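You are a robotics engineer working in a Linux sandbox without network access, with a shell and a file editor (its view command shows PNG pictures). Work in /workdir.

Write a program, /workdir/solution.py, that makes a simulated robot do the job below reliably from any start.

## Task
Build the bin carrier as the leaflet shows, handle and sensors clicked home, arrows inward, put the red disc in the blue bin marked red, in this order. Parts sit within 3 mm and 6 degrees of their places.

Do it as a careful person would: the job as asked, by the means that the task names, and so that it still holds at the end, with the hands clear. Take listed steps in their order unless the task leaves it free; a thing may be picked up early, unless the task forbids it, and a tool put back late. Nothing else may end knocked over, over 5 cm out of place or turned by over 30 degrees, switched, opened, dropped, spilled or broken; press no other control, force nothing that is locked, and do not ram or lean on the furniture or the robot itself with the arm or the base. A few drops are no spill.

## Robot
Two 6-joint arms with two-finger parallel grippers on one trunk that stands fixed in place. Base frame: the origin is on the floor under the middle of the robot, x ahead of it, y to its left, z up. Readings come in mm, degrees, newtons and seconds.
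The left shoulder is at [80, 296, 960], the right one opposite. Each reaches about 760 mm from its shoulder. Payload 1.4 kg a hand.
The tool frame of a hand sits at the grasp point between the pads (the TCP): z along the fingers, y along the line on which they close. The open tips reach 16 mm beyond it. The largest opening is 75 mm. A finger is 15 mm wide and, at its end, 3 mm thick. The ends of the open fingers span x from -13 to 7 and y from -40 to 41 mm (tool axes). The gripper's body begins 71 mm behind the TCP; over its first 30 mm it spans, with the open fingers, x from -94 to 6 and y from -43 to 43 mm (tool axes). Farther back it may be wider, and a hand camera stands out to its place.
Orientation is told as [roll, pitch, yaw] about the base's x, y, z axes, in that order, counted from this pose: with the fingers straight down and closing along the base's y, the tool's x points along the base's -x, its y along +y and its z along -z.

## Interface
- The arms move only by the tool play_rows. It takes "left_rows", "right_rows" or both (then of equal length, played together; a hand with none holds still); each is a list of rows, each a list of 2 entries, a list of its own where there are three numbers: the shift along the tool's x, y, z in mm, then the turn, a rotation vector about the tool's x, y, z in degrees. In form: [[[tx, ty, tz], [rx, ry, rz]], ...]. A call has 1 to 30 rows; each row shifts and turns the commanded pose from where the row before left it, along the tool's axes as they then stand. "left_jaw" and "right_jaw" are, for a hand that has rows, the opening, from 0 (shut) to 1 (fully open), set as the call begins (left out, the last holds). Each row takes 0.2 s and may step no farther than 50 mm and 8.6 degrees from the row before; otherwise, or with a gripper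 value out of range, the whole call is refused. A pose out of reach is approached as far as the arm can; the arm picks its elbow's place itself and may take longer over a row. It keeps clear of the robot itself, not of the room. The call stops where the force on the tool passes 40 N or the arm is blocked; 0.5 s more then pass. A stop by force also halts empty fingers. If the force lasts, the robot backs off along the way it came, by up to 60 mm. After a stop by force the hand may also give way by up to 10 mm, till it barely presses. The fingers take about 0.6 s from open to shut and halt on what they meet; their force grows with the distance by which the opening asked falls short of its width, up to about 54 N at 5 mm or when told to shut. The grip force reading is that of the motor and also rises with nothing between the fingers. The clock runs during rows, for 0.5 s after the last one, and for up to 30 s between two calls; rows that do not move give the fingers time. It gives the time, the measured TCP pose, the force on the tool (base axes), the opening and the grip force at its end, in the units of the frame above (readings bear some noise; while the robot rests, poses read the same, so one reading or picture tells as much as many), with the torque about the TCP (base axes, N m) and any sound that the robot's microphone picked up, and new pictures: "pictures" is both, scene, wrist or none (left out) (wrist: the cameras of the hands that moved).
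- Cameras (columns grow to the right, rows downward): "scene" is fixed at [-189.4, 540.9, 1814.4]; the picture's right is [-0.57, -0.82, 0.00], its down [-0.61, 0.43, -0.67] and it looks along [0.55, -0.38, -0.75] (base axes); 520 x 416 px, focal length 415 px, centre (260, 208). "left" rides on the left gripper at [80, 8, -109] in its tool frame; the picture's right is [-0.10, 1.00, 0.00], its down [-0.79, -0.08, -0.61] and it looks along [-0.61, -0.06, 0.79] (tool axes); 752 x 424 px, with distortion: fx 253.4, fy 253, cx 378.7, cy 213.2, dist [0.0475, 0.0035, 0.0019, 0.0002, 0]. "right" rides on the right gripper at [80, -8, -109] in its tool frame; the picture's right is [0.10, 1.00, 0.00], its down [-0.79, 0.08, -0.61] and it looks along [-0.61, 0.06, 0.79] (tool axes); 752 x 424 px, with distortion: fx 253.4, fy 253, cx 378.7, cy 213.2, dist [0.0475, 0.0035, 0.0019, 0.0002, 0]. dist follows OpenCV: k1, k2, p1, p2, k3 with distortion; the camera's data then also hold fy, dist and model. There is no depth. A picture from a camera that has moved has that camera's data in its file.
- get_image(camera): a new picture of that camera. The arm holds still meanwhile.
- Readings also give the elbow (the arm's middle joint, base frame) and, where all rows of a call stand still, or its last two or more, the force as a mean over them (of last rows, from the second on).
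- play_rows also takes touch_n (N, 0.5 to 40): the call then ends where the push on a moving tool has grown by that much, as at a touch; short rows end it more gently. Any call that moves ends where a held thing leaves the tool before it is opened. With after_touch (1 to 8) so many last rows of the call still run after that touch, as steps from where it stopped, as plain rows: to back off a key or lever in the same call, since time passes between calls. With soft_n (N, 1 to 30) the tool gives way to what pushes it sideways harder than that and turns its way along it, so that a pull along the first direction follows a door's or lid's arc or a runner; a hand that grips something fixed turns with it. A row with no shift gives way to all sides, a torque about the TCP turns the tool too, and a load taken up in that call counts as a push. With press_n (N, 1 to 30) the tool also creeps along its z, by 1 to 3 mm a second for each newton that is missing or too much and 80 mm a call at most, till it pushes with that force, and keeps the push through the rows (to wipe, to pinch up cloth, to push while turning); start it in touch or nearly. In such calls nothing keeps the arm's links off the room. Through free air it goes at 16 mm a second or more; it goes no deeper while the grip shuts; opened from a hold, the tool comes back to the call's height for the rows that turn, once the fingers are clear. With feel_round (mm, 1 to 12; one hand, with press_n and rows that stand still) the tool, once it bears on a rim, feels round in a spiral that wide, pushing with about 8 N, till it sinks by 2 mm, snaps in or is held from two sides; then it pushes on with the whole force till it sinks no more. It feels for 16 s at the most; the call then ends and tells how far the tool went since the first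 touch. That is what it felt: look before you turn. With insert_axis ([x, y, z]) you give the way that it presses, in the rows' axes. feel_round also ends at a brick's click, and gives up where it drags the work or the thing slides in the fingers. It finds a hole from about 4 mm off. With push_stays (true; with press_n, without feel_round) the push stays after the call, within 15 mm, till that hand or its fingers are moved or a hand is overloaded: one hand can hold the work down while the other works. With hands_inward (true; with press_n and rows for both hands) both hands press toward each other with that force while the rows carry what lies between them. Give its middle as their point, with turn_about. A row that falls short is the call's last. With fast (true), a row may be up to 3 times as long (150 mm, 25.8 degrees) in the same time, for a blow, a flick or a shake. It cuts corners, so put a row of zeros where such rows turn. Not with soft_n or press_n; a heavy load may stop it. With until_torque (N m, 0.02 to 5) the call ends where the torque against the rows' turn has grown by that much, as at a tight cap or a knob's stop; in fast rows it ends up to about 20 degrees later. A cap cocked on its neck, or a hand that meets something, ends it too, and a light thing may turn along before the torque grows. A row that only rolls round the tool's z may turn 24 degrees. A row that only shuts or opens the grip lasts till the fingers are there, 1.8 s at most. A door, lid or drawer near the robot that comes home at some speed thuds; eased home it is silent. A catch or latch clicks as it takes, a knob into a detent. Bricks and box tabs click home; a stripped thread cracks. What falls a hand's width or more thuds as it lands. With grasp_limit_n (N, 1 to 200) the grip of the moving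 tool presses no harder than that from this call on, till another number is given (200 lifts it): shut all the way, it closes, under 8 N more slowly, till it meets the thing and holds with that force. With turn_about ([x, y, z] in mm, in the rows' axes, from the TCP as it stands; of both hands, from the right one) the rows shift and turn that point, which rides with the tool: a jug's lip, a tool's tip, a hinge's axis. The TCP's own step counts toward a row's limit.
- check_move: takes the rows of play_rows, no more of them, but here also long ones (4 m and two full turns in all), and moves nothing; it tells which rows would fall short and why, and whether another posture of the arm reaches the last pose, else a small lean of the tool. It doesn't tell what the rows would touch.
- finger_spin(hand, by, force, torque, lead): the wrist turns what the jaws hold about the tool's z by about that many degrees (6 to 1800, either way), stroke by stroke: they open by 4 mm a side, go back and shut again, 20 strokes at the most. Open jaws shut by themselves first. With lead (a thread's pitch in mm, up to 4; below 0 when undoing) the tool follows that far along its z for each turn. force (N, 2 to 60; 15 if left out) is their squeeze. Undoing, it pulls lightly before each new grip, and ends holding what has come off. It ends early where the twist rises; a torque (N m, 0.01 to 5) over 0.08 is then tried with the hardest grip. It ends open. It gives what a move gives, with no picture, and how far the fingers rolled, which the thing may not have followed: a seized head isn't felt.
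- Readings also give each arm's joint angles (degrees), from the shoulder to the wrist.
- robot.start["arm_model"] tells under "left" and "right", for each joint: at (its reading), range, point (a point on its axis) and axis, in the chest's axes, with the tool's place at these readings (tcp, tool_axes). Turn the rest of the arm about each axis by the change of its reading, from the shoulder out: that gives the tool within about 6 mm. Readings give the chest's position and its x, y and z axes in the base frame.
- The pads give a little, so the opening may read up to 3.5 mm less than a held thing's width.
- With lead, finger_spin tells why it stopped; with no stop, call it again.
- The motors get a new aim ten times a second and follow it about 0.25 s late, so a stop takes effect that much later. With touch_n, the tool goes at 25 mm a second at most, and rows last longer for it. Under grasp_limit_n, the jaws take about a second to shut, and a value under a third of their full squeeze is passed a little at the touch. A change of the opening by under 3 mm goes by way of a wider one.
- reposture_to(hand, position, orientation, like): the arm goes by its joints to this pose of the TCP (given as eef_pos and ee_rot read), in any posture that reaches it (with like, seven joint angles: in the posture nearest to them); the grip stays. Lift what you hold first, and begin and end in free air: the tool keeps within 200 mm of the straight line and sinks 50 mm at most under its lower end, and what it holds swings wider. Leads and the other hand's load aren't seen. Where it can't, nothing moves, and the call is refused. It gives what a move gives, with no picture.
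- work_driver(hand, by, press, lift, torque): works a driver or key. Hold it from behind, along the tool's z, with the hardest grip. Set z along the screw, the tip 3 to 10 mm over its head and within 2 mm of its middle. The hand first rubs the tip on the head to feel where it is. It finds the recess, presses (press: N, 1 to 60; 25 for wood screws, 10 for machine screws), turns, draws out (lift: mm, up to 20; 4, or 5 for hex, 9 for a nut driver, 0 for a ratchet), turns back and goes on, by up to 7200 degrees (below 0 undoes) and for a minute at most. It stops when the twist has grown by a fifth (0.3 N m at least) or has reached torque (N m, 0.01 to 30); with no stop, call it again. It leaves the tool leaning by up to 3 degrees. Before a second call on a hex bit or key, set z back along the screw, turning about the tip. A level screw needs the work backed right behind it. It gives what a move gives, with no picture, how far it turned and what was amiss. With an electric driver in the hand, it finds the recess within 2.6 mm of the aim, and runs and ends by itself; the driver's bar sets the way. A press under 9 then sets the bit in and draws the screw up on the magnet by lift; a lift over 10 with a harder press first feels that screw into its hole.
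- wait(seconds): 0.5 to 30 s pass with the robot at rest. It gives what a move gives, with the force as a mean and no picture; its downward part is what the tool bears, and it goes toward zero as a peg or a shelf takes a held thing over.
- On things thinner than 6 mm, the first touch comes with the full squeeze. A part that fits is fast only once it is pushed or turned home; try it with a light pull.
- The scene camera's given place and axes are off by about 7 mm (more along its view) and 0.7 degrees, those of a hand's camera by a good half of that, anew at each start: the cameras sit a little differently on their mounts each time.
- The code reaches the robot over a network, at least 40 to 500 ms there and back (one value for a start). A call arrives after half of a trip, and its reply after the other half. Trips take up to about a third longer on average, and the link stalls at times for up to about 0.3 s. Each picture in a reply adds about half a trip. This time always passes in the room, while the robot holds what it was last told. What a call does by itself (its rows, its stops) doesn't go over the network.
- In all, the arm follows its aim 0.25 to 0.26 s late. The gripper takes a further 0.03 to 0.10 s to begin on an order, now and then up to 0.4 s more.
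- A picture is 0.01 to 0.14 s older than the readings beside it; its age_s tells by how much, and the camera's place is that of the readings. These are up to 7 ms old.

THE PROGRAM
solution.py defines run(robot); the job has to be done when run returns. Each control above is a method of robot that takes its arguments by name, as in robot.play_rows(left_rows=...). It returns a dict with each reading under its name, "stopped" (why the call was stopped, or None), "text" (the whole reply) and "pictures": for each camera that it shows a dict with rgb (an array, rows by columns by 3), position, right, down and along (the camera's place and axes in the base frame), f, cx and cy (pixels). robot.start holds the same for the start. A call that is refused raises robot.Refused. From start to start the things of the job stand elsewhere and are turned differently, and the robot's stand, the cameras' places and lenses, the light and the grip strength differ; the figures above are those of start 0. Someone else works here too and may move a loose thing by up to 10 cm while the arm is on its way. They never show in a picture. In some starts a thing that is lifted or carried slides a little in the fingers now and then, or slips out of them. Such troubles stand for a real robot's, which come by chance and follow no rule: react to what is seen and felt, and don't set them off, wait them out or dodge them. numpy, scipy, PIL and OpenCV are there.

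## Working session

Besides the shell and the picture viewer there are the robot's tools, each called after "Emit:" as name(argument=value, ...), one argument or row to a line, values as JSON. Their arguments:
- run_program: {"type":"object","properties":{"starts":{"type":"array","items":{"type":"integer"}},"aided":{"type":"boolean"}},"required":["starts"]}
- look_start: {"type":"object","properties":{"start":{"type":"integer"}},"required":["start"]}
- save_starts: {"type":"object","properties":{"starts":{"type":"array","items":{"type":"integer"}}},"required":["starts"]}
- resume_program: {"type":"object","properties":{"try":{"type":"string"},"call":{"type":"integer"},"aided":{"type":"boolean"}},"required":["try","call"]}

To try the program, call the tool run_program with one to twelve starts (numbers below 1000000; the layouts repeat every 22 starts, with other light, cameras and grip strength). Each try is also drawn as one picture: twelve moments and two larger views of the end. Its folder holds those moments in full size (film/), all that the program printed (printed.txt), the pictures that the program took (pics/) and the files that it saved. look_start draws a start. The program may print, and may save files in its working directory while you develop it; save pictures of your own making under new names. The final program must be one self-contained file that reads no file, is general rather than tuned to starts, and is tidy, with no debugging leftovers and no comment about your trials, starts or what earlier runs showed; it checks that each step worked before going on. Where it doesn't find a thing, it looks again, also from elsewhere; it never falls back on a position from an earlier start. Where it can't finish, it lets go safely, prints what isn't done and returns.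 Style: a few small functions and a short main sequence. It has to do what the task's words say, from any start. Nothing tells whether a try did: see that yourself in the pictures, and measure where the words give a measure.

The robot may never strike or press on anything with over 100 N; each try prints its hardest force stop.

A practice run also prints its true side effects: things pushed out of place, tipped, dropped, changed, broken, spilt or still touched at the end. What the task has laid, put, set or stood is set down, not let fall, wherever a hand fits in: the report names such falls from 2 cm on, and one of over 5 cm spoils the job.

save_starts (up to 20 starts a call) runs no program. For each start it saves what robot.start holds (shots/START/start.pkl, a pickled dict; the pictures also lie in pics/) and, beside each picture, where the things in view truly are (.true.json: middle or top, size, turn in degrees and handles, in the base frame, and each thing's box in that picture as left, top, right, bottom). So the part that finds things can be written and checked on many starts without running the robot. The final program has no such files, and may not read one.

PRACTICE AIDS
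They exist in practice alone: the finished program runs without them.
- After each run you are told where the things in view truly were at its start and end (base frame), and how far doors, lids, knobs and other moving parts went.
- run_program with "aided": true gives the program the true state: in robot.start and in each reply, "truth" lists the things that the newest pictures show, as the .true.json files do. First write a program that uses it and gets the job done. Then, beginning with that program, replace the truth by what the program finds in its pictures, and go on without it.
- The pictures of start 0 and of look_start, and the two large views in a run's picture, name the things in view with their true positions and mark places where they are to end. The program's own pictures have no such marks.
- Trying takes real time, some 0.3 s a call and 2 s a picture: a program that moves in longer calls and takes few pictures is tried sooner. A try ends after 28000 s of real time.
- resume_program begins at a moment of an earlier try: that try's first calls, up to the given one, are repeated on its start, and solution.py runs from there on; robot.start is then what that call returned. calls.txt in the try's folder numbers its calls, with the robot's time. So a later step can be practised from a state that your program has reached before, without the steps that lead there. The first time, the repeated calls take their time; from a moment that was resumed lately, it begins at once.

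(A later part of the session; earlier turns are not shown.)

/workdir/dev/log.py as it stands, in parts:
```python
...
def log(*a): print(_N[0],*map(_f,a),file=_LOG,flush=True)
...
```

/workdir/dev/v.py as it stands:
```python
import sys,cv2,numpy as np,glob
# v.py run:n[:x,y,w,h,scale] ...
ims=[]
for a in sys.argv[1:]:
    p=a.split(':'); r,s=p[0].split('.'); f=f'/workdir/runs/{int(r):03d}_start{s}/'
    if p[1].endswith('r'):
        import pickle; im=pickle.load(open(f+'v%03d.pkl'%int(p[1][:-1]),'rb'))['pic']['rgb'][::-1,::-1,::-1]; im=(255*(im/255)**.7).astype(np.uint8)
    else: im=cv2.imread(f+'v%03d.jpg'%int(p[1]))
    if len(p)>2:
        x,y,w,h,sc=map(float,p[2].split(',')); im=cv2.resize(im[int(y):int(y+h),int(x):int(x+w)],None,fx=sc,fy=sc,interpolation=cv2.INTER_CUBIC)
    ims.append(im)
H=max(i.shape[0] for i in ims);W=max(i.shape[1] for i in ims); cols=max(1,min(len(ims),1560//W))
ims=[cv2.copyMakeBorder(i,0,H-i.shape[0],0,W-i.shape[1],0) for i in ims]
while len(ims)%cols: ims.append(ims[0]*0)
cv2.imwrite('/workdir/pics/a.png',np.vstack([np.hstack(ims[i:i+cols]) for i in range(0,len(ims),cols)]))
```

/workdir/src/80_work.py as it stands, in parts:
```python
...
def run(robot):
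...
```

Emit:
run_program(
  starts=[0,1,6,9,13,14],
  aided=true,
)

```text
start 0: the program ran to its end; ended at 777 s after 534 calls; force stops 1, the hardest at 40 N; side effects: disc red is still touched; picture: runs/012_start0/film.png
truly, at the start (base frame, mm): carrier plate middle [512.0, -5.0, 876.0], turned -90.0 degrees; bin guide middle [407.0, -293.0, 866.0], turned -88.0 degrees; bin guide middle [409.0, -345.0, 866.0], turned -88.0 degrees; bin guide middle [411.0, -397.0, 866.0], turned -88.0 degrees; bin guide middle [413.0, -449.0, 866.0], turned -88.0 degrees; splash shield middle [552.0, 432.0, 906.0], turned -90.0 degrees; carrier bin middle [434.0, 569.0, 895.0], turned -90.0 degrees; carrier bin middle [435.0, 432.0, 895.0], turned -90.0 degrees; carrier bin middle [435.0, 295.0, 895.0], turned -90.0 degrees; bin sensor middle [369.0, -508.0, 865.0], turned -88.0 degrees; bin sensor middle [415.0, -506.0, 865.0], turned -88.0 degrees; bin sensor middle [461.0, -505.0, 865.0], turned -88.0 degrees; pull handle middle [419.0, -626.0, 876.0], turned 2.0 degrees; red disc middle [417.0, -570.0, 890.0], turned 92.0 degrees; blue bin marked red top [442.0, 569.0, 859.0], turned -90.0 degrees; guide parts tray middle [413.0, -458.0, 869.0], turned -88.0 degrees
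truly, at the end (base frame, mm): carrier plate middle [504.0, -10.0, 876.0], turned -92.0 degrees; bin guide middle [519.0, 176.0, 872.0], turned -92.0 degrees; bin guide middle [512.0, -72.0, 872.0], turned -92.0 degrees; bin guide middle [509.0, -196.0, 872.0], turned -92.0 degrees; splash shield middle [592.0, -13.0, 912.0], turned 88.0 degrees; carrier bin middle [513.0, 112.0, 901.0], turned -92.0 degrees; carrier bin middle [510.0, -10.0, 901.0], turned -92.0 degrees; carrier bin middle [512.0, -133.0, 901.0], turned -92.0 degrees; bin sensor middle [437.0, -8.0, 871.0], turned -92.0 degrees; bin sensor middle [441.0, 116.0, 871.0], turned -91.0 degrees; bin sensor middle [434.0, -132.0, 871.0], turned -92.0 degrees; pull handle middle [414.0, -7.0, 882.0], turned 88.0 degrees; red disc middle [239.0, -339.0, 959.0], turned 19.0 degrees; blue bin marked red top [521.0, 112.0, 865.0], turned -92.0 degrees; guide parts tray middle [413.0, -458.0, 869.0], turned -88.0 degrees; bin kit tray middle [465.0, 432.0, 866.0], turned -90.0 degrees

start 1: the program crashed; ended at 513 s after 347 calls; force stops 0; side effects: bc shield is still touched; picture: runs/012_start1/film.png
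truly, at the start (base frame, mm): carrier plate middle [531.0, -15.0, 876.0], turned -86.0 degrees; bin guide middle [411.0, -286.0, 866.0], turned -95.0 degrees; bin guide middle [407.0, -338.0, 866.0], turned -95.0 degrees; bin guide middle [403.0, -390.0, 866.0], turned -95.0 degrees; bin guide middle [399.0, -442.0, 866.0], turned -95.0 degrees; splash shield middle [569.0, 417.0, 906.0], turned -92.0 degrees; carrier bin middle [456.0, 558.0, 895.0], turned -92.0 degrees; carrier bin middle [451.0, 421.0, 895.0], turned -92.0 degrees; carrier bin middle [447.0, 284.0, 895.0], turned -92.0 degrees; bin sensor middle [348.0, -495.0, 865.0], turned -95.0 degrees; bin sensor middle [394.0, -499.0, 865.0], turned -95.0 degrees; bin sensor middle [440.0, -502.0, 865.0], turned -95.0 degrees; pull handle middle [385.0, -618.0, 876.0], turned -5.0 degrees; red disc middle [389.0, -563.0, 890.0], turned 85.0 degrees; blue bin marked red top [464.0, 558.0, 859.0], turned -92.0 degrees; guide parts tray middle [398.0, -451.0, 869.0], turned -95.0 degrees
truly, at the end (base frame, mm): carrier plate middle [407.0, -15.0, 876.0], turned -90.0 degrees; bin guide middle [417.0, 171.0, 872.0], turned -90.0 degrees; bin guide middle [417.0, 47.0, 872.0], turned -90.0 degrees; bin guide middle [417.0, -77.0, 872.0], turned -90.0 degrees; bin guide middle [417.0, -201.0, 872.0], turned -90.0 degrees; splash shield middle [492.0, -17.0, 956.0], turned 90.0 degrees; carrier bin middle [448.0, 559.0, 895.0], turned -93.0 degrees; carrier bin middle [442.0, 422.0, 895.0], turned -93.0 degrees; carrier bin middle [436.0, 285.0, 895.0], turned -93.0 degrees; bin sensor middle [348.0, -495.0, 865.0], turned -95.0 degrees; bin sensor middle [394.0, -499.0, 865.0], turned -95.0 degrees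; bin sensor middle [440.0, -502.0, 865.0], turned -95.0 degrees; pull handle middle [385.0, -618.0, 876.0], turned -5.0 degrees; red disc middle [389.0, -563.0, 890.0], turned 85.0 degrees; blue bin marked red top [456.0, 558.0, 859.0], turned -93.0 degrees; guide parts tray middle [398.0, -451.0, 869.0], turned -95.0 degrees
Traceback (most recent call last):
  File "solution.py", line 1056, in run
    (install_shield if kind is SHIELD else install)(bench, kind, seat)
    ~~~~~~~~~~~~~~~~~~~~~~~~~~~~~~~~~~~~~~~~~~~~~~~^^^^^^^^^^^^^^^^^^^
  File "solution.py", line 1149, in install_shield
    def install_shield(b,k,s): _GOAL[0]=s; log('## SHIELD'); return _is(b,k,s)
                                                                    ~~~^^^^^^^
  File "solution.py", line 1036, in install_shield
    put(bench, arm, seat, kind.entry)
    ~~~^^^^^^^^^^^^^^^^^^^^^^^^^^^^^^
  File "solution.py", line 924, in put
    raise Trouble(f"the {arm.held.name} does not go in")
<run_path>.Trouble: the shield does not go in

start 6: the program crashed; ended at 303 s after 196 calls; force stops 0; side effects: none; picture: runs/012_start6/film.png
truly, at the start (base frame, mm): carrier plate middle [457.0, -19.0, 876.0], turned -86.0 degrees; bin guide middle [392.0, -278.0, 866.0], turned -90.0 degrees; bin guide middle [391.0, -330.0, 866.0], turned -90.0 degrees; bin guide middle [391.0, -382.0, 866.0], turned -90.0 degrees; bin guide middle [391.0, -434.0, 866.0], turned -90.0 degrees; splash shield middle [585.0, 416.0, 906.0], turned -89.0 degrees; carrier bin middle [464.0, 550.0, 895.0], turned -89.0 degrees; carrier bin middle [467.0, 413.0, 895.0], turned -89.0 degrees; carrier bin middle [470.0, 276.0, 895.0], turned -89.0 degrees; bin sensor middle [345.0, -491.0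, 865.0], turned -90.0 degrees; bin sensor middle [391.0, -491.0, 865.0], turned -90.0 degrees; bin sensor middle [437.0, -491.0, 865.0], turned -90.0 degrees; pull handle middle [391.0, -611.0, 876.0], turned 0.0 degrees; red disc middle [391.0, -555.0, 890.0], turned 90.0 degrees; blue bin marked red top [471.0, 550.0, 859.0], turned -89.0 degrees; guide parts tray middle [391.0, -443.0, 869.0], turned -90.0 degrees
truly, at the end (base frame, mm): carrier plate middle [404.0, -14.0, 876.0], turned -89.0 degrees; bin guide middle [411.0, 172.0, 872.0], turned -89.0 degrees; bin guide middle [413.0, 47.0, 872.0], turned -89.0 degrees; bin guide middle [426.0, -258.0, 869.0], turned -65.0 degrees; bin guide middle [391.0, -434.0, 866.0], turned -90.0 degrees; splash shield middle [585.0, 416.0, 906.0], turned -89.0 degrees; carrier bin middle [464.0, 550.0, 895.0], turned -89.0 degrees; carrier bin middle [467.0, 413.0, 895.0], turned -89.0 degrees; carrier bin middle [470.0, 276.0, 895.0], turned -89.0 degrees; bin sensor middle [345.0, -491.0, 865.0], turned -90.0 degrees; bin sensor middle [391.0, -491.0, 865.0], turned -90.0 degrees; bin sensor middle [437.0, -491.0, 865.0], turned -90.0 degrees; pull handle middle [391.0, -611.0, 876.0], turned 0.0 degrees; red disc middle [391.0, -555.0, 890.0], turned 90.0 degrees; guide parts tray middle [391.0, -443.0, 869.0], turned -90.0 degrees; bin kit tray middle [497.0, 414.0, 866.0], turned -89.0 degrees
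truly, parts that move: second cupboard door turns from 0 (shut) to 110 (open) degrees: 0 at the start, 0 to 0 on the way, 0 at the end
Again, because stopped in row 13 (right hand): the held thing left the tool; the commanded pose is now the measured one
Again, because the guide is not where it was
Again, because the guide is not where it was
Again, because the guide is not where it was
Again, because the guide is not where it was
Again, because the guide is not where it was
Again, because the guide is not where it was
Again, because the guide is not where it was
Traceback (most recent call last):
  File "solution.py", line 1056, in run
    (install_shield if kind is SHIELD else install)(bench, kind, seat)
    ~~~~~~~~~~~~~~~~~~~~~~~~~~~~~~~~~~~~~~~~~~~~~~~^^^^^^^^^^^^^^^^^^^
  File "solution.py", line 970, in install
    raise Trouble(f"the {kind.name} could not be put in its place")
<run_path>.Trouble: the guide could not be put in its place

start 9: the program ran to its end; ended at 820 s after 474 calls; force stops 0; side effects: disc red is still touched; picture: runs/012_start9/film.png
truly, at the start (base frame, mm): carrier plate middle [524.0, -6.0, 876.0], turned -92.0 degrees; bin guide middle [416.0, -290.0, 866.0], turned -91.0 degrees; bin guide middle [416.0, -342.0, 866.0], turned -91.0 degrees; bin guide middle [415.0, -394.0, 866.0], turned -91.0 degrees; bin guide middle [414.0, -446.0, 866.0], turned -91.0 degrees; splash shield middle [563.0, 417.0, 906.0], turned -90.0 degrees; carrier bin middle [447.0, 555.0, 895.0], turned -90.0 degrees; carrier bin middle [446.0, 418.0, 895.0], turned -90.0 degrees; carrier bin middle [445.0, 281.0, 895.0], turned -90.0 degrees; bin sensor middle [367.0, -502.0, 865.0], turned -91.0 degrees; bin sensor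 middle [413.0, -503.0, 865.0], turned -91.0 degrees; bin sensor middle [459.0, -504.0, 865.0], turned -91.0 degrees; pull handle middle [411.0, -623.0, 876.0], turned -1.0 degrees; red disc middle [412.0, -567.0, 890.0], turned 89.0 degrees; blue bin marked red top [454.0, 555.0, 859.0], turned -90.0 degrees; guide parts tray middle [414.0, -455.0, 869.0], turned -91.0 degrees
truly, at the end (base frame, mm): carrier plate middle [438.0, -7.0, 876.0], turned -94.0 degrees; bin guide middle [461.0, 177.0, 872.0], turned -94.0 degrees; bin guide middle [452.0, 54.0, 872.0], turned -94.0 degrees; splash shield middle [525.0, -13.0, 912.0], turned 86.0 degrees; carrier bin middle [452.0, 114.0, 901.0], turned -94.0 degrees; carrier bin middle [443.0, -8.0, 901.0], turned -94.0 degrees; carrier bin middle [442.0, -130.0, 901.0], turned -94.0 degrees; bin sensor middle [380.0, 121.0, 871.0], turned -94.0 degrees; bin sensor middle [362.0, -126.0, 871.0], turned -95.0 degrees; pull handle middle [347.0, -1.0, 882.0], turned 86.0 degrees; red disc middle [169.0, -235.0, 976.0], turned 37.0 degrees; blue bin marked red top [460.0, 114.0, 865.0], turned -94.0 degrees; guide parts tray middle [414.0, -455.0, 869.0], turned -91.0 degrees; bin kit tray middle [480.0, 418.0, 866.0], turned -90.0 degrees

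start 13: the program crashed; ended at 248 s after 161 calls; force stops 1, the hardest at 40 N; side effects: bc shield is still touched; picture: runs/012_start13/film.png
truly, at the start (base frame, mm): carrier plate middle [451.0, -17.0, 876.0], turned -86.0 degrees; bin guide middle [416.0, -281.0, 866.0], turned -91.0 degrees; bin guide middle [415.0, -333.0, 866.0], turned -91.0 degrees; bin guide middle [414.0, -385.0, 866.0], turned -91.0 degrees; bin guide middle [413.0, -437.0, 866.0], turned -91.0 degrees; splash shield middle [567.0, 441.0, 906.0], turned -82.0 degrees; carrier bin middle [432.0, 561.0, 895.0], turned -82.0 degrees; carrier bin middle [451.0, 425.0, 895.0], turned -82.0 degrees; carrier bin middle [470.0, 290.0, 895.0], turned -82.0 degrees; bin sensor middle [366.0, -493.0, 865.0], turned -91.0 degrees; bin sensor middle [412.0, -494.0, 865.0], turned -91.0 degrees; bin sensor middle [458.0, -495.0, 865.0], turned -91.0 degrees; pull handle middle [409.0, -614.0, 876.0], turned -1.0 degrees; red disc middle [410.0, -558.0, 890.0], turned 89.0 degrees; blue bin marked red top [440.0, 562.0, 859.0], turned -82.0 degrees; guide parts tray middle [413.0, -446.0, 869.0], turned -91.0 degrees
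truly, at the end (base frame, mm): carrier plate middle [401.0, -17.0, 876.0], turned -90.0 degrees; bin guide middle [412.0, 169.0, 872.0], turned -90.0 degrees; bin guide middle [411.0, 45.0, 872.0], turned -90.0 degrees; bin guide middle [410.0, -79.0, 872.0], turned -90.0 degrees; bin guide middle [410.0, -203.0, 872.0], turned -90.0 degrees; splash shield middle [565.0, 441.0, 906.0], turned -82.0 degrees; carrier bin middle [432.0, 561.0, 895.0], turned -82.0 degrees; carrier bin middle [451.0, 425.0, 895.0], turned -82.0 degrees; carrier bin middle [497.0, 302.0, 895.0], turned -81.0 degrees; bin sensor middle [366.0, -493.0, 865.0], turned -91.0 degrees; bin sensor middle [412.0, -494.0, 865.0], turned -91.0 degrees; bin sensor middle [458.0, -495.0, 865.0], turned -91.0 degrees; pull handle middle [409.0, -614.0, 876.0], turned -1.0 degrees; red disc middle [410.0, -558.0, 890.0], turned 89.0 degrees; bin kit tray middle [481.0, 430.0, 866.0], turned -82.0 degrees; guide parts tray middle [413.0, -446.0, 869.0], turned -91.0 degrees
truly, parts that move: second cupboard door turns from 0 (shut) to 110 (open) degrees: 0 at the start, 0 to 0 on the way, 0 at the end
Traceback (most recent call last):
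  File "solution.py", line 1056, in run
    (install_shield if kind is SHIELD else install)(bench, kind, seat)
    ~~~~~~~~~~~~~~~~~~~~~~~~~~~~~~~~~~~~~~~~~~~~~~~^^^^^^^^^^^^^^^^^^^
  File "solution.py", line 1149, in install_shield
    def install_shield(b,k,s): _GOAL[0]=s; log('## SHIELD'); return _is(b,k,s)
                                                                    ~~~^^^^^^^
  File "solution.py", line 1011, in install_shield
    pinch(bench, arm, shield, shield.grips[0])
    ~~~~~^^^^^^^^^^^^^^^^^^^^^^^^^^^^^^^^^^^^^
  File "solution.py", line 879, in pinch
    arm.settle(arm.reaching(part.pose @ grip.pose))
    ~~~~~~~~~~^^^^^^^^^^^^^^^^^^^^^^^^^^^^^^^^^^^^^
  File "solution.py", line 609, in settle
    self.move(aim, 15)
    ~~~~~~~~~^^^^^^^^^
  File "solution.py", line 602, in move
    self.play([self.aim_for(pose, push)], step)
    ~~~~~~~~~^^^^^^^^^^^^^^^^^^^^^^^^^^^^^^^^^^
  File "solution.py", line 599, in play
    raise Trouble(reply["stopped"])
<run_path>.Trouble: stopped in row 3 (left hand): the force on the tool passed its limit at 40 N (the readings are from after the stop); the commanded pose is now the measured one

start 14: the program ran to its end; ended at 820 s after 503 calls; force stops 0; side effects: disc red is still touched; picture: runs/012_start14/film.png
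truly, at the start (base frame, mm): carrier plate middle [487.0, -13.0, 876.0], turned -101.0 degrees; bin guide middle [390.0, -290.0, 866.0], turned -90.0 degrees; bin guide middle [390.0, -342.0, 866.0], turned -90.0 degrees; bin guide middle [394.0, -398.0, 866.0], turned -84.0 degrees; bin guide middle [390.0, -446.0, 866.0], turned -90.0 degrees; splash shield middle [552.0, 433.0, 906.0], turned -87.0 degrees; carrier bin middle [428.0, 565.0, 895.0], turned -87.0 degrees; carrier bin middle [435.0, 428.0, 895.0], turned -87.0 degrees; carrier bin middle [441.0, 291.0, 895.0], turned -87.0 degrees; bin sensor middle [344.0, -503.0, 865.0], turned -90.0 degrees; bin sensor middle [390.0, -503.0, 865.0], turned -90.0 degrees; bin sensor middle [436.0, -503.0, 865.0], turned -90.0 degrees; pull handle middle [390.0, -623.0, 876.0], turned 0.0 degrees; red disc middle [390.0, -567.0, 890.0], turned 90.0 degrees; blue bin marked red top [436.0, 565.0, 859.0], turned -87.0 degrees; guide parts tray middle [390.0, -455.0, 869.0], turned -90.0 degrees
truly, at the end (base frame, mm): carrier plate middle [482.0, -17.0, 876.0], turned -91.0 degrees; bin guide middle [494.0, 168.0, 872.0], turned -91.0 degrees; bin guide middle [492.0, 44.0, 872.0], turned -91.0 degrees; bin guide middle [490.0, -79.0, 872.0], turned -91.0 degrees; bin guide middle [489.0, -203.0, 872.0], turned -91.0 degrees; splash shield middle [569.0, -19.0, 912.0], turned 89.0 degrees; carrier bin middle [489.0, 105.0, 901.0], turned -91.0 degrees; carrier bin middle [487.0, -18.0, 901.0], turned -90.0 degrees; carrier bin middle [486.0, -140.0, 901.0], turned -92.0 degrees; bin sensor middle [415.0, -16.0, 871.0], turned -90.0 degrees; bin sensor middle [416.0, 108.0, 871.0], turned -90.0 degrees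; bin sensor middle [413.0, -140.0, 871.0], turned -92.0 degrees; pull handle middle [391.0, -16.0, 882.0], turned 89.0 degrees; red disc middle [259.0, -329.0, 986.0], turned 17.0 degrees; guide parts tray middle [390.0, -455.0, 869.0], turned -90.0 degrees; bin kit tray middle [453.0, 430.0, 866.0], turned -88.0 degrees
```

```bash
cd /workdir; cat > dev/L.sh <<'E'
#!/bin/bash
# L.sh run.start from to
r=${1%.*}; s=${1#*.}
awk -v a=$2 -v b=$3 '$1>=a && $1<=b' /workdir/runs/$(printf %03d $r)_start$s/log.txt | sed 's/  */ /g; s/install_shield\.//; s/install\.//; s/-0\.0/0/g; s/\.0 / /g' | cut -c1-${4:-190}
E
chmod +x dev/L.sh; for s in 0 1 6 9 13 14; do echo == $s; grep -h '##\|!!\|watch' runs/012_start$s/log.txt | grep -v 'FOUND\|MOUNT' | sed 's/\[<.*//; s/## PLAN//; s/cpu=[0-9]*//; s/!! None//' | cut -c1-80| tr '\n' '|'; echo; done
```

```text
== 0
62  t=0  2.0 right guide |82  t=0  3.0 left guide |103  t=0  3.0 right guide |124  t=0  3.0 right guide |143  t=0  3.0 right guide |164 ## SHIELD|202 watch 70 1.0 [[0.4 3.6 -1.7] [-0.1 -0.0 -0.1]]|224  t=0  3.0 right sensor |243  ['heard: snap']|247  t=0  3.0 right sensor |275  ['heard: snap']|279  t=0  3.0 right sensor |294  ['heard: snap']|298  t=0  3.0 right handle |315  ['heard: snap']|319  t=0  3.0 left green bin |348  t=0  3.0 left white bin |380  t=0  3.0 right white bin |416  t=0  3.0 left red bin |455  t=0  -1.0 right disc |523 !! stopped in row 1 (right hand): the force on the tool passed its limit at |
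== 1
69  t=0  2.0 right guide |90  t=0  3.0 left guide |114  t=0  3.0 right guide |134  t=0  3.0 right guide |154  t=0  3.0 right guide |174 ## SHIELD|215 watch 26 0.4 [[0.2 -3.5 5.5] [0.1 0.0 0.0]]|
== 6
60  t=0  2.0 right guide |82  t=0  3.0 left guide |103  t=0  3.0 right guide |126  t=0  3.0 right guide |135 !! stopped in row 13 (right hand): the held thing left the tool; the command|135 ## PRINT Again, because stopped in row 13 (right hand): the held thing left |140  t=0  3.0 right guide |143 ## PRINT Again, because the guide is not where it was|148  t=0  3.0 right guide |151 ## PRINT Again, because the guide is not where it was|156  t=0  3.0 right guide |159 ## PRINT Again, because the guide is not where it was|164  t=0  3.0 right guide |167 ## PRINT Again, because the guide is not where it was|172  t=0  3.0 right guide |175 ## PRINT Again, because the guide is not where it was|180  t=0  3.0 right guide |183 ## PRINT Again, because the guide is not where it was|188  t=0  3.0 right guide |191 ## PRINT Again, because the guide is not where it was|
== 9
61  t=0  2.0 right guide |81  t=0  3.0 left guide |101  t=0  3.0 right guide |123  t=0  3.0 right guide |142  t=0  3.0 right guide |163 ## SHIELD|200 watch 65 0.8 [[0.7 0.6 -3.6] [0.4 -0.0 -0.1]]|217  t=0  3.0 right sensor |236  ['heard: snap']|240  t=0  3.0 right sensor |257  ['heard: snap']|261  t=0  3.0 right sensor |278  ['heard: snap']|282  t=0  3.0 right handle |301  ['heard: snap']|305  t=0  3.0 left green bin |337  t=0  3.0 left white bin |362  t=0  3.0 left red bin |386  t=0  -2.0 right disc |436 !! stopped in row 1 (left hand): the arm was blocked (hand on something outs|
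== 13
54  t=0  2.0 right guide |74  t=0  3.0 left guide |96  t=0  3.0 right guide |117  t=0  3.0 right guide |136  t=0  3.0 right guide |155 ## SHIELD|161 !! stopped in row 3 (left hand): the force on the tool passed its limit at 4|
== 14
58  t=0  2.0 right guide |79  t=0  3.0 left guide |105  t=0  3.0 right guide |128  t=0  3.0 right guide |147  t=0  3.0 right guide |167 ## SHIELD|209 watch 57 0.9 [[0.1 3.1 -0.2] [-0.3 -0.0 -0.0]]|224  t=0  3.0 right sensor |244  ['heard: snap']|248  t=0  3.0 right sensor |265  ['heard: snap']|269  t=0  3.0 right sensor |331  ['heard: snap']|335  t=0  3.0 right handle |354  ['heard: snap']|358  t=0  3.0 left green bin |384  t=0  3.0 left white bin |410  t=0  3.0 left red bin |435  t=0  -1.7 right disc |
```

```bash
cd /workdir && dev/L.sh 12.0 164 224; dev/L.sh 12.13 155 162; grep FOUND.shield runs/012_start*/log.txt; grep FOUND.white runs/012_start*/log.txt
```

```text
164 look r local [-0.9 -3 1 -0.1 -0.1 0.3] pl:0.89/453 gu:0.78/142
164 ## MOUNT guide <10.2 -186.2 -0.3 0 0 -0.2> plate <396.2 -10.1 862.1 -0.2 0 0.1>
164 ## SHIELD
165 park.travel r <273.8 -329.7 1001.2 -0.3 -10.7 -0.1> w 33.7 F [1 0.2 1.3]
166 pinch.jaw l <271.5 330.3 1000.8 0.2 -9.9 0.1> w 18.5 F [-0.6 0.6 0.0]
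167 pinch.travel l <562.7 364.7 989.4 8.7 15.5 -87.8> w 18.5 F [0.9 -0.1 0.6]
168 look l local [-0.1 -1.3 -3.2 -0.8 0.7 0.3] pl:0.88/86 G:0.74/133 W:0.69/133 sh:0.00/32
169 pinch.settle.move l <563.5 362.6 920.1 0.1 15 -90.6> w 18.5 F [-0.1 0.2 0.7]
170 pinch.settle.move l <563 365.3 915.2 0 15 -90.5> w 18.5 F [5.2 -0.5 2.2]
171 pinch.settle.move l <560.3 364.3 915.5 -0.4 15 -90.6> w 18.5 F [3 -0.4 0.6]
172 pinch.settle.move l <562.8 365 920.3 0.2 15 -90.4> w 18.5 F [-10.4 0.4 -2.1]
173 pinch.jaw l <562.3 363.9 920 0.4 15 -89.7> w 2.7 F [-1.4 0.1 0.1]
174 look l local [-0.1 -1.3 -3.2 -0.8 0.7 0.3] pl:0.53/17 G:0.43/89 W:0.32/67 sh:0.00/78
175 settle.move l <562.2 363.5 921.1 0.4 15.1 -89.8> w 2.7 F [1.9 -0.5 -2.0] off [77.6 443.9 -5.5 0.6 -0.1 -179.2]
176 look l local [0.3 -2.8 -2.9 -0.3 0.7 0.4] pl:0.61/17 G:0.60/105 W:0.30/54 sh:0.00/49 off [77.9 442.9 -4.7 0.6 0.6 -179.0] grip <0 -70.2 64.8 0 15 -90.0>
177 settle.move l <562.4 364 921.1 0.5 15.5 -89.5> w 2.7 F [-4.5 -1.4 -2.4] off [77.3 444.8 -5 0.6 0.6 -178.8]
178 settle.move l <562.5 364 921.4 0.6 15.4 -89.5> w 2.7 F [5.3 -1.4 -0.2] off [77.7 444.7 -4.9 0.8 0.4 -179.0]
179 look l local [0.4 -3.9 -3.2 -0.2 0.8 0.5] pl:0.39/13 G:0.60/103 W:0.26/53 sh:0.00/49 off [77.6 443.7 -4.9 0.6 0.6 -178.9] grip <0 -70.2 64.8 0 15 -90.0>
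180 settle.move l <561.6 363.4 928.7 0.5 15.6 -89.4> w 2.7 F [-11.7 -0.3 -6.4] off [76.6 444.3 2.6 0.6 0.6 -178.8]
181 settle.move l <562.3 364.1 930.5 0.2 15 -89.6> w 2.7 F [-3.7 1 -3.1] off [77.2 444.3 3.6 0.3 -0.3 -179.0]
182 look l local [0.3 -3.5 -2.3 -0.3 0.6 0.6] pl:0.73/22 G:0.63/107 W:0.35/62 sh:0.00/48 off [77.1 444.6 4.4 0.5 -0.4 -178.9] grip <0 -70.2 64.8 0 15 -90.0>
183 settle.move l <562.4 362 934.4 1 15 -89.4> w 2.7 F [10.5 -0.3 0.2] off [78 442.3 7.6 1.4 -0.3 -178.9]
184 settle.move l <561.7 362.4 934.2 1.2 15 -89.5> w 2.7 F [-6.9 0.9 -5.1] off [77.7 442.7 7.4 1.7 -0.3 -179.1]
185 look l local [0.1 -1.8 -2.9 -0.4 0.5 0.6] pl:0.44/23 G:0.65/110 W:0.40/68 sh:0.00/48 off [77.6 444.3 6.6 1.8 -0.5 -179.0] grip <0 -70.2 64.8 0 15 -90.0>
186 settle.move l <561.3 363.3 938.2 1.9 15 -89.2> w 2.7 F [11.8 0 -1.2] off [78 443.6 11.5 2.8 -0.3 -179.0]
187 settle.move l <561 363 941.9 2.1 15.5 -89.1> w 2.7 F [3.3 -0.3 -1.9] off [77.9 443.8 15.8 3.1 0.5 -178.9]
188 look l local [-0.4 -1.7 -4 -0.6 0.8 0.5] pl:0.79/33 G:0.66/109 W:0.47/73 sh:0.00/48 off [77.3 443.2 14.5 2.8 0.3 -179.1] grip <0 -70.2 64.8 0 15 -90.0>
189 settle.move l <559.5 362.7 946.9 2.7 15.3 -89.1> w 2.7 F [9.5 0.5 -1.3] off [77.1 442.8 20.6 4 0.2 -179.1]
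190 settle.move l <559.3 363 950.9 3.1 15.7 -89.9> w 2.7 F [11.7 -0.8 -0.5] off [78.5 443.4 25.1 -4.6 -0.8 179.8]
191 look l local [-0.6 -1.4 -5.4 -0.8 1.1 0.6] pl:0.78/27 G:0.75/113 W:0.65/94 sh:0.00/50 off [77.9 443.1 23.3 -4 -0.3 179.7] grip <0 -70.2 64.8 0 15 -90.0>
192 settle.move l <558.4 364.2 961.5 3.7 15.6 -89.3> w 2.7 F [11.9 -1 0.2] off [77.8 444.3 35.6 5.5 0.8 -179.7]
193 look l local [0.3 -3.1 -5.1 -0.7 1 0.2] pl:0.72/34 G:0.77/127 W:0.63/113 sh:0.00/50 off [79.1 442.6 36.1 -5.8 -0.9 179.8] grip <0 -70.2 64.8 0 15 -90.0>
194 settle.move l <551.6 360.5 1010.9 9.4 17.2 -88.1> w 2.7 F [-8.3 1.5 -7.0] off [77.1 442.3 87.9 -14 -3.3 179.3]
195 settle.move l <552.3 360.9 1017.7 10.4 17.2 -87.5> w 2.7 F [-2.3 -0.4 -4.5] off [78.6 442.8 94.9 15.5 3.5 -179.2]
196 look l local [-1.6 -1.2 -2.5 -0.9 0.2 0.3] pl:0.82/54 G:0.73/162 W:0.85/191 sh:0.00/53 off [77.4 445.2 97.4 16.7 3.2 -178.6] grip <0 -70.2 64.8 0 15 -90.0>
197 install_shield.travel l <425 259.4 1028.5 5.3 15.3 -88.8> w 2.7 F [-2.7 1.1 -4.2] off [-54.1 339.7 102.4 7.9 0.2 -179.2]
198 install_shield.travel l <404.3 124.6 1026.1 -6.8 -1.5 26.1> w 2.7 F [4.5 -1.8 0.6] off [-120.4 104.2 82.6 11 -15.5 -61.7]
199 install_shield.travel l <485 57.4 983.6 0.2 15.3 88.9> w 2.7 F [-0.1 0.6 -2.2] off [-1.7 -3.3 57.1 -0.1 0.1 -0.3]
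200 install_shield.travel r <352.6 -158.3 964.3 -0.4 -28 34.5> w 33.7 F [-0.9 -0.7 0.5]
201 look l local [-0.4 -0.2 -1.5 0.9 0.1 -0.1] pl:0.66/412 G:0.67/13 sh:0.00/51 off [-1 -0.9 56 1.7 0.1 -1.1] grip <0 -70.2 64.8 0 15 -90.0>
202 look r local [-1.4 -0.9 1.2 0.2 0 -0.1] pl:0.85/1094 R:0.74/156 G:0.66/136 W:0.48/117 sh:0.00/51
202 watch 70 1 [[0.4 3.6 -1.7] [-0.1 0 -0.1]]
203 put.lower.move l <485.3 56.3 970.5 0.9 14.7 89.3> w 2.7 F [-4.4 2.2 -3.7] off [-2.1 -2.4 41.7 0.3 0.8 -0.7]
204 look l local [-0.8 0.7 -2.1 0.8 0.2 -0.2] pl:0.66/403 sh:0.00/27 off [-2.8 -1.4 41.2 0.3 0.9 -0.7] grip <0 -66.5 66.7 0 14.9 -90.0>
205 lower.settle.move l <485.9 56.5 969.5 0.5 15 89.5> w 2.7 F [9.1 -2.8 0.2] off [-0.7 -2.4 41 0.1 0.5 -0.2]
206 lower.settle.move l <486.1 58.4 969.2 0.4 15 89.6> w 2.7 F [1.6 -1.7 -2.2] off [-0.2 -0.5 40.7 0.1 0.4 -0.1]
207 lower.settle.move l <486.3 58.8 971.9 -0.2 15.1 89.5> w 2.7 F [10.1 -3.4 -0.2] off [0.8 -0.1 43.5 0 -0.2 0]
208 put.lower.move l <485.2 60.1 965.7 -0.2 15.2 89.7> w 2.7 F [1.3 -0.5 -1.1] off [-0.1 1.1 37.4 -0.1 -0.2 0.2]
209 put.lower l <485.3 58.4 960.4 0.2 14 89.8> w 2.7 F [-6.7 3.4 -5.9] off [-0.4 0.7 30.9 1 0.1 0.2]
210 lower.settle.move l <485.8 59.7 955 0.4 14.6 89.7> w 2.7 F [-6.6 2.4 -4.7] off [-0.3 1.3 26.1 0.5 0.3 0.0]
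211 lower.settle.move l <486.1 60.1 955.4 0.3 14.6 89.8> w 2.7 F [1 0.7 -1.9] off [0.2 1.7 26.5 0.5 0.2 0.1]
212 lower.settle.move l <485.8 59.7 955.2 0.1 14.7 89.7> w 2.7 F [2.3 -0.3 -1.8] off [0 1.2 26.4 0.3 0.1 0.1]
213 lower.settle.move l <485.3 59.3 955.3 0.2 14.8 89.6> w 2.7 F [2.4 0.6 -2.0] off [-0.7 0.7 26.6 0.2 0.2 0]
214 look l local [0.2 1.3 -2.9 0.9 0.3 -0.1] pl:0.62/403 sh:0.00/50 off [0.3 1.6 25.8 0.3 0.2 0.2] grip <0 -66.5 66.7 0 14.9 -90.0>
215 lower.settle.move l <486.8 60 933.8 0.2 14.8 89.7> w 2.7 F [-0.5 0.8 -0.5] off [1 1.7 5.1 0.3 0.1 0.2]
216 lower.settle.move l <486.3 60 929.5 0.2 14.8 89.7> w 2.7 F [1.5 -0.1 -2.5] off [0.5 1.7 0.8 0.3 0.1 0.2]
217 lower.settle.move l <486.1 59.9 929.8 0.2 14.8 89.5> w 2.7 F [-8.3 3.4 -4.7] off [0 1.6 1.1 0.3 0.1 0]
218 lower.settle.move l <486 59.7 931.1 0.2 14.8 89.5> w 2.7 F [-2.4 1.4 -3.8] off [0 1.4 2.4 0.3 0.1 0]
219 lower.settle.move l <485.7 59.5 930.1 0.1 15 89.6> w 2.7 F [2.7 0.1 -2.4] off [-0.1 1 1.6 0.1 0.1 0.1]
220 put.lower.move l <485.7 60.2 926.2 0.4 14.9 89.7> w 2.7 F [0.8 0.6 2.3] off [-0.4 1.8 -2.4 0.2 0.3 0.1]
221 put.release l <485.9 60.3 926.6 0.4 14.9 89.7> w 2.7 F [-2 1.2 -2.0]
222 put.release.jaw l <486 60.2 926.6 0.4 14.9 89.7> w 14.6 F [-2.4 1 -0.1]
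223 put.release.move l <486.1 60 993.9 0.1 15 89.6> w 14.6 F [-4.8 2.4 -1.9]
224 look r local [-1.8 -0.6 0 0.2 0.2 -0.1] pl:0.87/1070 R:0.75/159 G:0.69/140 W:0.45/116 sh:0.81/90
224 ## MOUNT shield <89.2 -0.4 0.3 0 0 179.9> plate <396.5 -7 861.7 -0.2 0 -0.3>
224 ## PLAN t=0 cpu=37 3 right sensor [<-5 0 21 0 -28 0.0> 30] <429.1 -506.8 855.9 0 0 1.8> <-66.4 124 0 0 0 0>
155 look r local [-2.9 -2.9 0.4 0.3 0 1.4] pl:0.93/472 gu:0.75/148
155 ## MOUNT guide <10.4 -186.8 -0.1 0 0 -0.4> plate <391.1 -19.2 862.4 0 0 1.1>
155 ## SHIELD
156 park.travel r <272.3 -330.4 999.7 -0.4 -10.1 0.1> w 33.4 F [1.9 0.6 1.0]
157 pinch.jaw l <271.3 329.7 1000.6 -0.1 -10 0.1> w 18.6 F [0.8 0 0.3]
158 pinch.travel l <568.6 376.5 989.5 18 13.5 -75.7> w 18.6 F [-8.5 0.8 -3.6]
159 look l local [-7 -1.2 1.2 -0.9 -0.3 0.5] pl:0.89/197 G:0.03/34 W:0.73/142 sh:0.00/58
160 pinch.settle.move l <576.3 380.5 975.3 17.2 16.8 -76.1> w 18.6 F [-5 -0.7 12.4]
161 !! stopped in row 3 (left hand): the force on the tool passed its limit at 40 N (the readings are from after the stop); the commanded pose is now the measured one ['stopped in row 3 (lef
161 pinch.settle.move l <586.9 381.1 957.2 17.1 15.7 -76.5> w 17.5 F [-4.8 0.6 1.3]
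runs/012_start0/log.txt:27 ## FOUND shield <563.1 429.5 854.8 0.0 -0.1 1.6> 0.75
runs/012_start1/log.txt:35 ## FOUND shield <557.1 418.7 856.0 -0.0 0.0 -1.9> 0.61
runs/012_start13/log.txt:27 ## FOUND shield <556.7 444.6 855.8 -0.0 -0.0 9.5> 0.46
runs/012_start14/log.txt:27 ## FOUND shield <564.8 433.8 854.9 0.0 -0.1 3.8> 0.79
runs/012_start6/log.txt:33 ## FOUND shield <581.1 406.3 855.0 -0.0 -0.1 1.9> 0.83
runs/012_start9/log.txt:27 ## FOUND shield <554.8 415.3 855.9 -0.0 -0.0 0.7> 0.53
runs/012_start0/log.txt:27 ## FOUND white bin <444.2 431.5 856.2 -0.0 -0.0 0.4> 0.96
runs/012_start1/log.txt:35 ## FOUND white bin <443.9 419.1 856.3 -0.0 -0.0 -2.0> 0.99
runs/012_start13/log.txt:27 ## FOUND white bin <442.4 426.8 856.2 0.0 -0.0 8.4> 0.97
runs/012_start14/log.txt:27 ## FOUND white bin <446.3 430.5 856.2 -0.0 -0.0 2.7> 0.94
runs/012_start6/log.txt:33 ## FOUND white bin <463.0 406.0 856.1 -0.0 -0.0 1.1> 0.94
runs/012_start9/log.txt:27 ## FOUND white bin <438.4 419.8 856.2 0.0 -0.0 -0.3> 0.95
```

```bash
cd /workdir && ls runs/012_start13/v15*.jpg runs/012_start13/v16*.jpg runs/012_start13/v02*.jpg; python3 dev/v.py 12.0:202r 12.1:215 12.13:159 12.6:143
```

```text
runs/012_start13/v022.jpg
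runs/012_start13/v025.jpg
runs/012_start13/v027.jpg
runs/012_start13/v155.jpg
runs/012_start13/v159.jpgls: cannot access 'runs/012_start13/v16*.jpg': No such file or directory
```

View /workdir/pics/a.png

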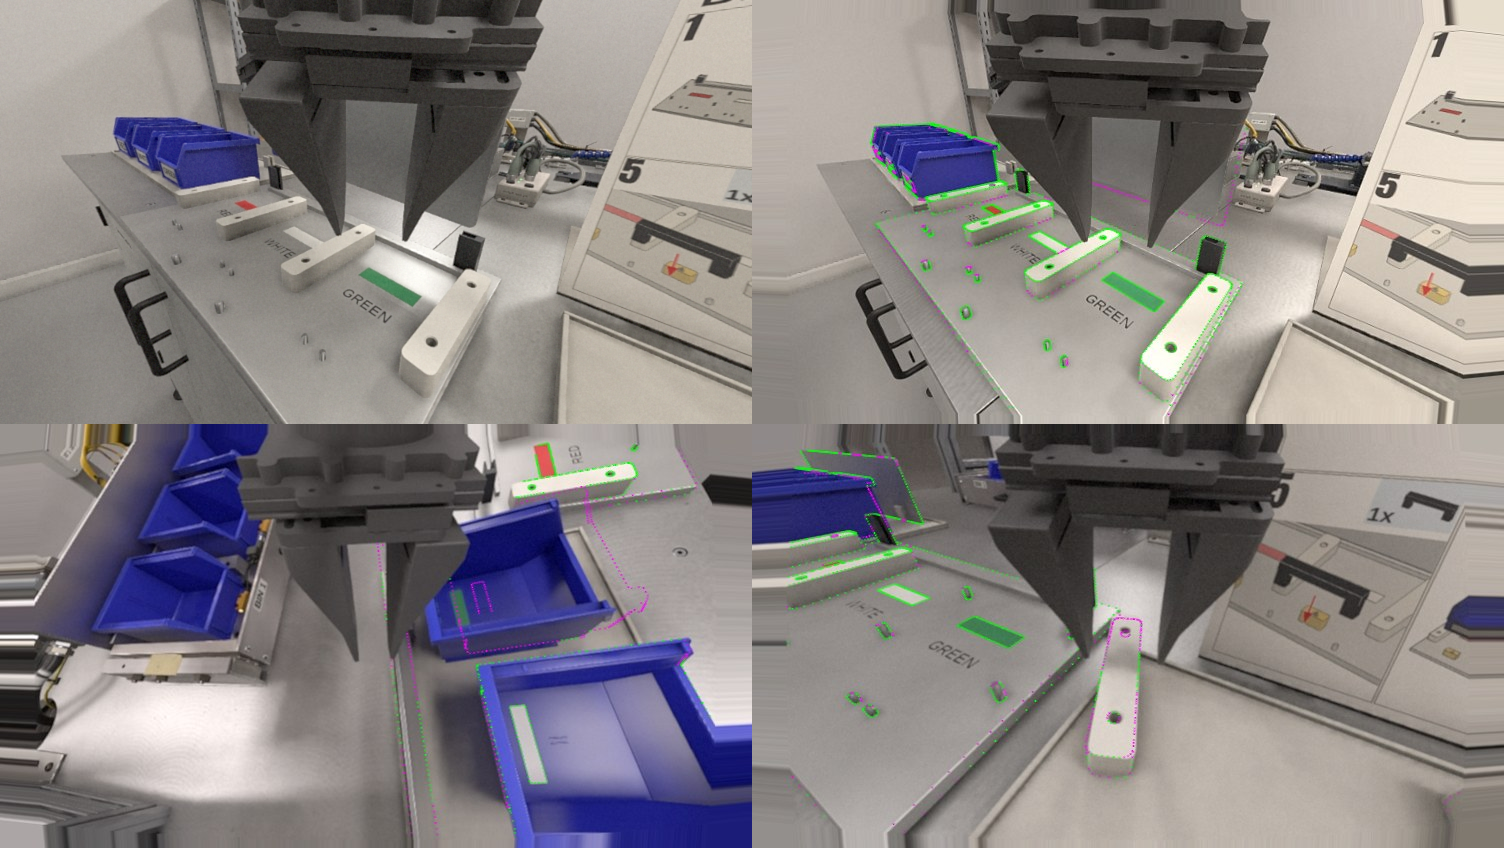

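```bash
cd /workdir && dev/L.sh 12.0 349 380 | sed 's/ F \[[^]]*\]//'; echo; dev/L.sh 12.14 274 300 | sed 's/ F \[[^]]*\]//; s/<.*> w/w/';  dev/L.sh 12.14 300 336 | grep 'look\|MOUNT'
```

```text
349 pinch.jaw l <397.4 -84.8 975.6 -0.9 -29.8 0.7> w 26.2
350 pinch.travel l <435.9 478.3 966.1 -0.1 -19.4 0.3> w 26.2
351 look l local [0.7 -2.3 -2.3 -0.9 0.3 0.1] pl:0.70/53 R:0.96/198 W:0.83/200
352 pinch.settle.move l <435.8 475.9 926.6 -0.4 -19.7 0.2> w 26.2
353 pinch.settle.move l <434 478 925.4 -0.3 -19.7 0.5> w 26.2
354 pinch.jaw l <434.2 478 925.1 -0.1 -19.7 0.7> w 9.2
355 look l local [0.3 -2.5 -1.8 -0.9 -0.1 0.0] pl:0.56/16 R:0.93/190 W:0.74/196
356 move l <435.1 476.5 947.9 -0.3 -19.9 0.4> w 9.2 off [37.1 436.3 16.7 0 0 0.4]
357 travel l <398.8 38 965.9 -0.4 -19.6 -0.3> w 9.2 off [-0.2 -2.3 34.6 -0.1 0.4 -0.2]
358 put.lower.move l <398.4 38 958.3 -0.5 -19.7 -0.3> w 9.2 off [-0.5 -2.5 27.1 -0.2 0.3 -0.3]
359 look l local [-0.2 0.9 -1 0.1 0.3 -0.2] pl:0.82/560 W:0.84/183 off [-1.3 2.9 26 1.4 0.2 -0.8] grip <-10.1 47.5 69.9 -0.7 -19.6 0.8>
360 lower.settle.move l <398.6 39.2 956 -0.8 -19.6 0.4> w 9.2 off [0.3 -0.9 24.2 0.1 -0.1 0]
361 lower.settle.move l <398.4 39.9 955.2 -0.9 -19.5 0.4> w 9.2 off [-0.1 -0.3 23.4 0 0 -0.1]
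362 put.lower.move l <398.9 38.7 950.8 -1.5 -19.9 0.6> w 9.2 off [0.9 -2.2 19.6 -0.6 -0.3 -0.1]
363 put.lower l <401.1 35.3 949.8 -2.1 -19.7 1.1> w 9.2 off [3.1 -6.2 19 -1.1 -0.1 0.2]
364 put.lower.move l <397.7 38.2 955.7 -1.3 -18.8 0.3> w 9.2 off [-1.8 -2.4 24 -0.4 0.8 -0.3]
365 look l local [-0.2 0.7 -0.7 0 0.2 -0.1] pl:0.83/615 W:0.86/188 off [-1.8 -2.5 24.7 -0.2 0.8 -0.3] grip <-10.1 47.5 69.5 -1 -19.7 0.9>
366 lower.settle.move l <399.3 38 955.3 -1.6 -19.2 0.6> w 9.2 off [0.1 -2.7 24.2 -0.4 0.5 -0.2]
367 lower.settle.move l <398.4 40.5 953.5 -0.9 -19.6 0.5> w 9.2 off [0 0.6 21.9 0.2 0.1 -0.1]
368 put.lower.move l <397.9 41.2 946.5 -1 -19.6 0.6> w 9.2 off [-0.5 1.2 15 0.1 0.1 0.0]
369 lower.settle.move l <399.6 40.6 942.7 -1.4 -19.7 0.9> w 9.2 off [1.4 0.2 11.5 -0.3 0 0.2]
370 lower.settle.move l <398.3 39.1 940.8 -1.3 -19.8 0.6> w 9.2 off [0 -1.2 9.6 -0.2 -0.1 -0.1]
371 lower.settle.move l <399 39.9 940.1 -1.4 -19.8 0.7> w 9.2 off [0.8 -0.5 9 -0.3 -0.1 0]
372 look l local [-0.8 0.1 -0.8 0 0 -0.1] pl:0.87/612 W:0.79/172 off [0.4 -0.7 8.5 0.1 -0.3 0.1] grip <-10 47.6 69.6 -1.3 -19.7 0.9>
373 lower.settle.move l <399.5 39.7 939.6 -1.5 -19.9 0.9> w 9.2 off [1.6 -0.5 8.2 0 -0.3 0.3]
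374 lower.settle.move l <398.9 40 936 -1.5 -19.8 0.6> w 9.2 off [0.6 -0.3 4.6 0 -0.2 0]
375 lower.settle.move l <398.2 40.1 934.1 -1.5 -19.7 0.6> w 9.2 off [-0.2 -0.2 2.7 0 -0.1 0]
376 put.lower.move l <396.8 39 933 -1.4 -19.4 0.2> w 9.2 off [-2.2 -1.2 1.6 0 0.2 -0.3]
377 put.release l <396.9 40.6 933.3 -1.2 -19.3 0.2> w 9.2
378 put.release.jaw l <395.9 40.1 933.9 -1.1 -19.1 0.1> w 21.1
379 put.release.move l <396.7 39.6 975.8 -1.1 -19.1 0.1> w 21.1
380 look l local [0.8 0.4 -1 0 0.1 0] pl:0.86/586 W:0.81/181
380 ## PLAN t=0 cpu=55 3 right white bin [<-10 47.5 70 0 -30 0.0> 10] <406.6 -7.6 862.3 -0.2 0.1 -0.4> <10.6 0 0 0 0 0.0>

274 pinch.settle.move r w 46.2
275 pinch.settle.move r w 46.2
276 pinch.jaw r w 29.2
277 look r local [0.5 -1.6 0.9 -0.3 -0.4 0.0] se:0.84/80 di:0.86/63 ha:0.71/44
278 move r w 29.2 off [118 -359.5 11.8 0.3 0.6 -0.6]
279 travel r w 29.2 off [0.4 2.5 22.4 0.3 -0.1 0.0]
280 put.lower.move r w 29.2 off [-0.5 2 13.6 0.2 0.1 0.0]
281 look r local [-0.3 -2.9 1.2 0.1 -0.1 0.6] pl:0.93/828 se:0.87/85 G:0.27/29 off [-0.4 0.3 13.5 1.4 0.8 1.1] grip <-4.5 0 20.1 -1.3 -10.7 0.4>
282 lower.settle.move r w 29.2 off [0.2 2.6 10.8 0.2 -0.1 -0.1]
283 lower.settle.move r w 29.2 off [0.3 0.8 8.8 0.1 0 -0.2]
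284 put.lower.move r w 29.2 off [0.1 0.6 4.9 0.3 -0.2 -0.2]
285 put.lower.move r w 29.2 off [-0.8 1.5 4.7 0.1 -0.1 0]
286 put.lower.move r w 29.2 off [-1.3 1 2.7 -0.1 0.1 -0.1]
287 put.lower r w 29.2 off [0.9 0.8 5.1 0.7 -0.5 0]
288 put.lower.move r w 29.2 off [0.2 2 4.7 0.6 -0.4 0]
289 put.lower.move r w 29.2 off [-1.1 1.6 1.8 0.1 0 -0.1]
290 put.lower.move r w 29.2 off [-0.3 1.5 11.3 -0.2 0 -0.2]
291 look r local [-0.4 -2.7 0.9 0 0 0.5] pl:0.94/785 se:0.92/88 G:0.00/16 off [-0.1 1.2 10.9 -0.1 -0.3 0.0] grip <-4.5 0.1 20.2 -1.5 -10.2 0.2>
292 lower.settle.move r w 29.2 off [0.9 1.8 9.2 0 -0.5 0.1]
293 lower.settle.move r w 29.2 off [-0.4 0.4 7.8 0 0.2 0]
294 put.lower.move r w 29.2 off [0 1.6 5 0.1 -0.1 0.1]
295 put.lower.move r w 29.2 off [0.1 1.8 4.4 0 -0.2 -0.1]
296 put.lower.move r w 29.2 off [-1.6 0.2 2.2 -0.3 0.2 -0.1]
297 put.lower r w 29.2 off [1.1 0.8 4.7 0.5 -0.3 -0.1]
298 put.lower.move r w 29.2 off [0.3 2.1 4.3 0.3 -0.3 -0.1]
299 put.lower.move r w 29.2 off [-1.2 1.5 1.8 -0.1 0 -0.1]
300 put.lower.move r w 29.2 off [-0.6 2 12.4 -0.2 0.2 -0.2]
301 look r local [-0.9 -2.4 1.3 0 -0.1 0.5] pl:0.92/786 se:0.92/88 G:0.00/16 off [-0.9 2 12.7 -0.2 0.3 0.1] grip <-4.6 0.1 20.3 -1.5 -10.3 -0.1>
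313 look r local [-0.4 -2.3 2.1 0 -0.1 0.4] pl:0.92/771 se:0.92/88 G:0.00/12 off [-1.4 1.1 11.7 -0.1 0.1 -0.5] grip <-4.5 0.1 20.3 -1.6 -10.2 0.0>
325 look r local [-0.9 -2.1 1.4 0 0 0.5] pl:0.91/758 se:0.92/88 G:0.00/12 off [-2.2 1.8 9.9 -0.5 0.3 -0.1] grip <-4.6 0.1 20.3 -1.4 -10.3 -0.1>
335 look r local [-1.5 -2 1.5 -0.1 0 0.2] pl:0.93/807 se:0.99/99 G:0.00/20
335 ## MOUNT sensor <-65.9 -123.9 -0.3 0 0 0.7> plate <394.9 -13.1 862.6 -0.1 0 0.2>
```

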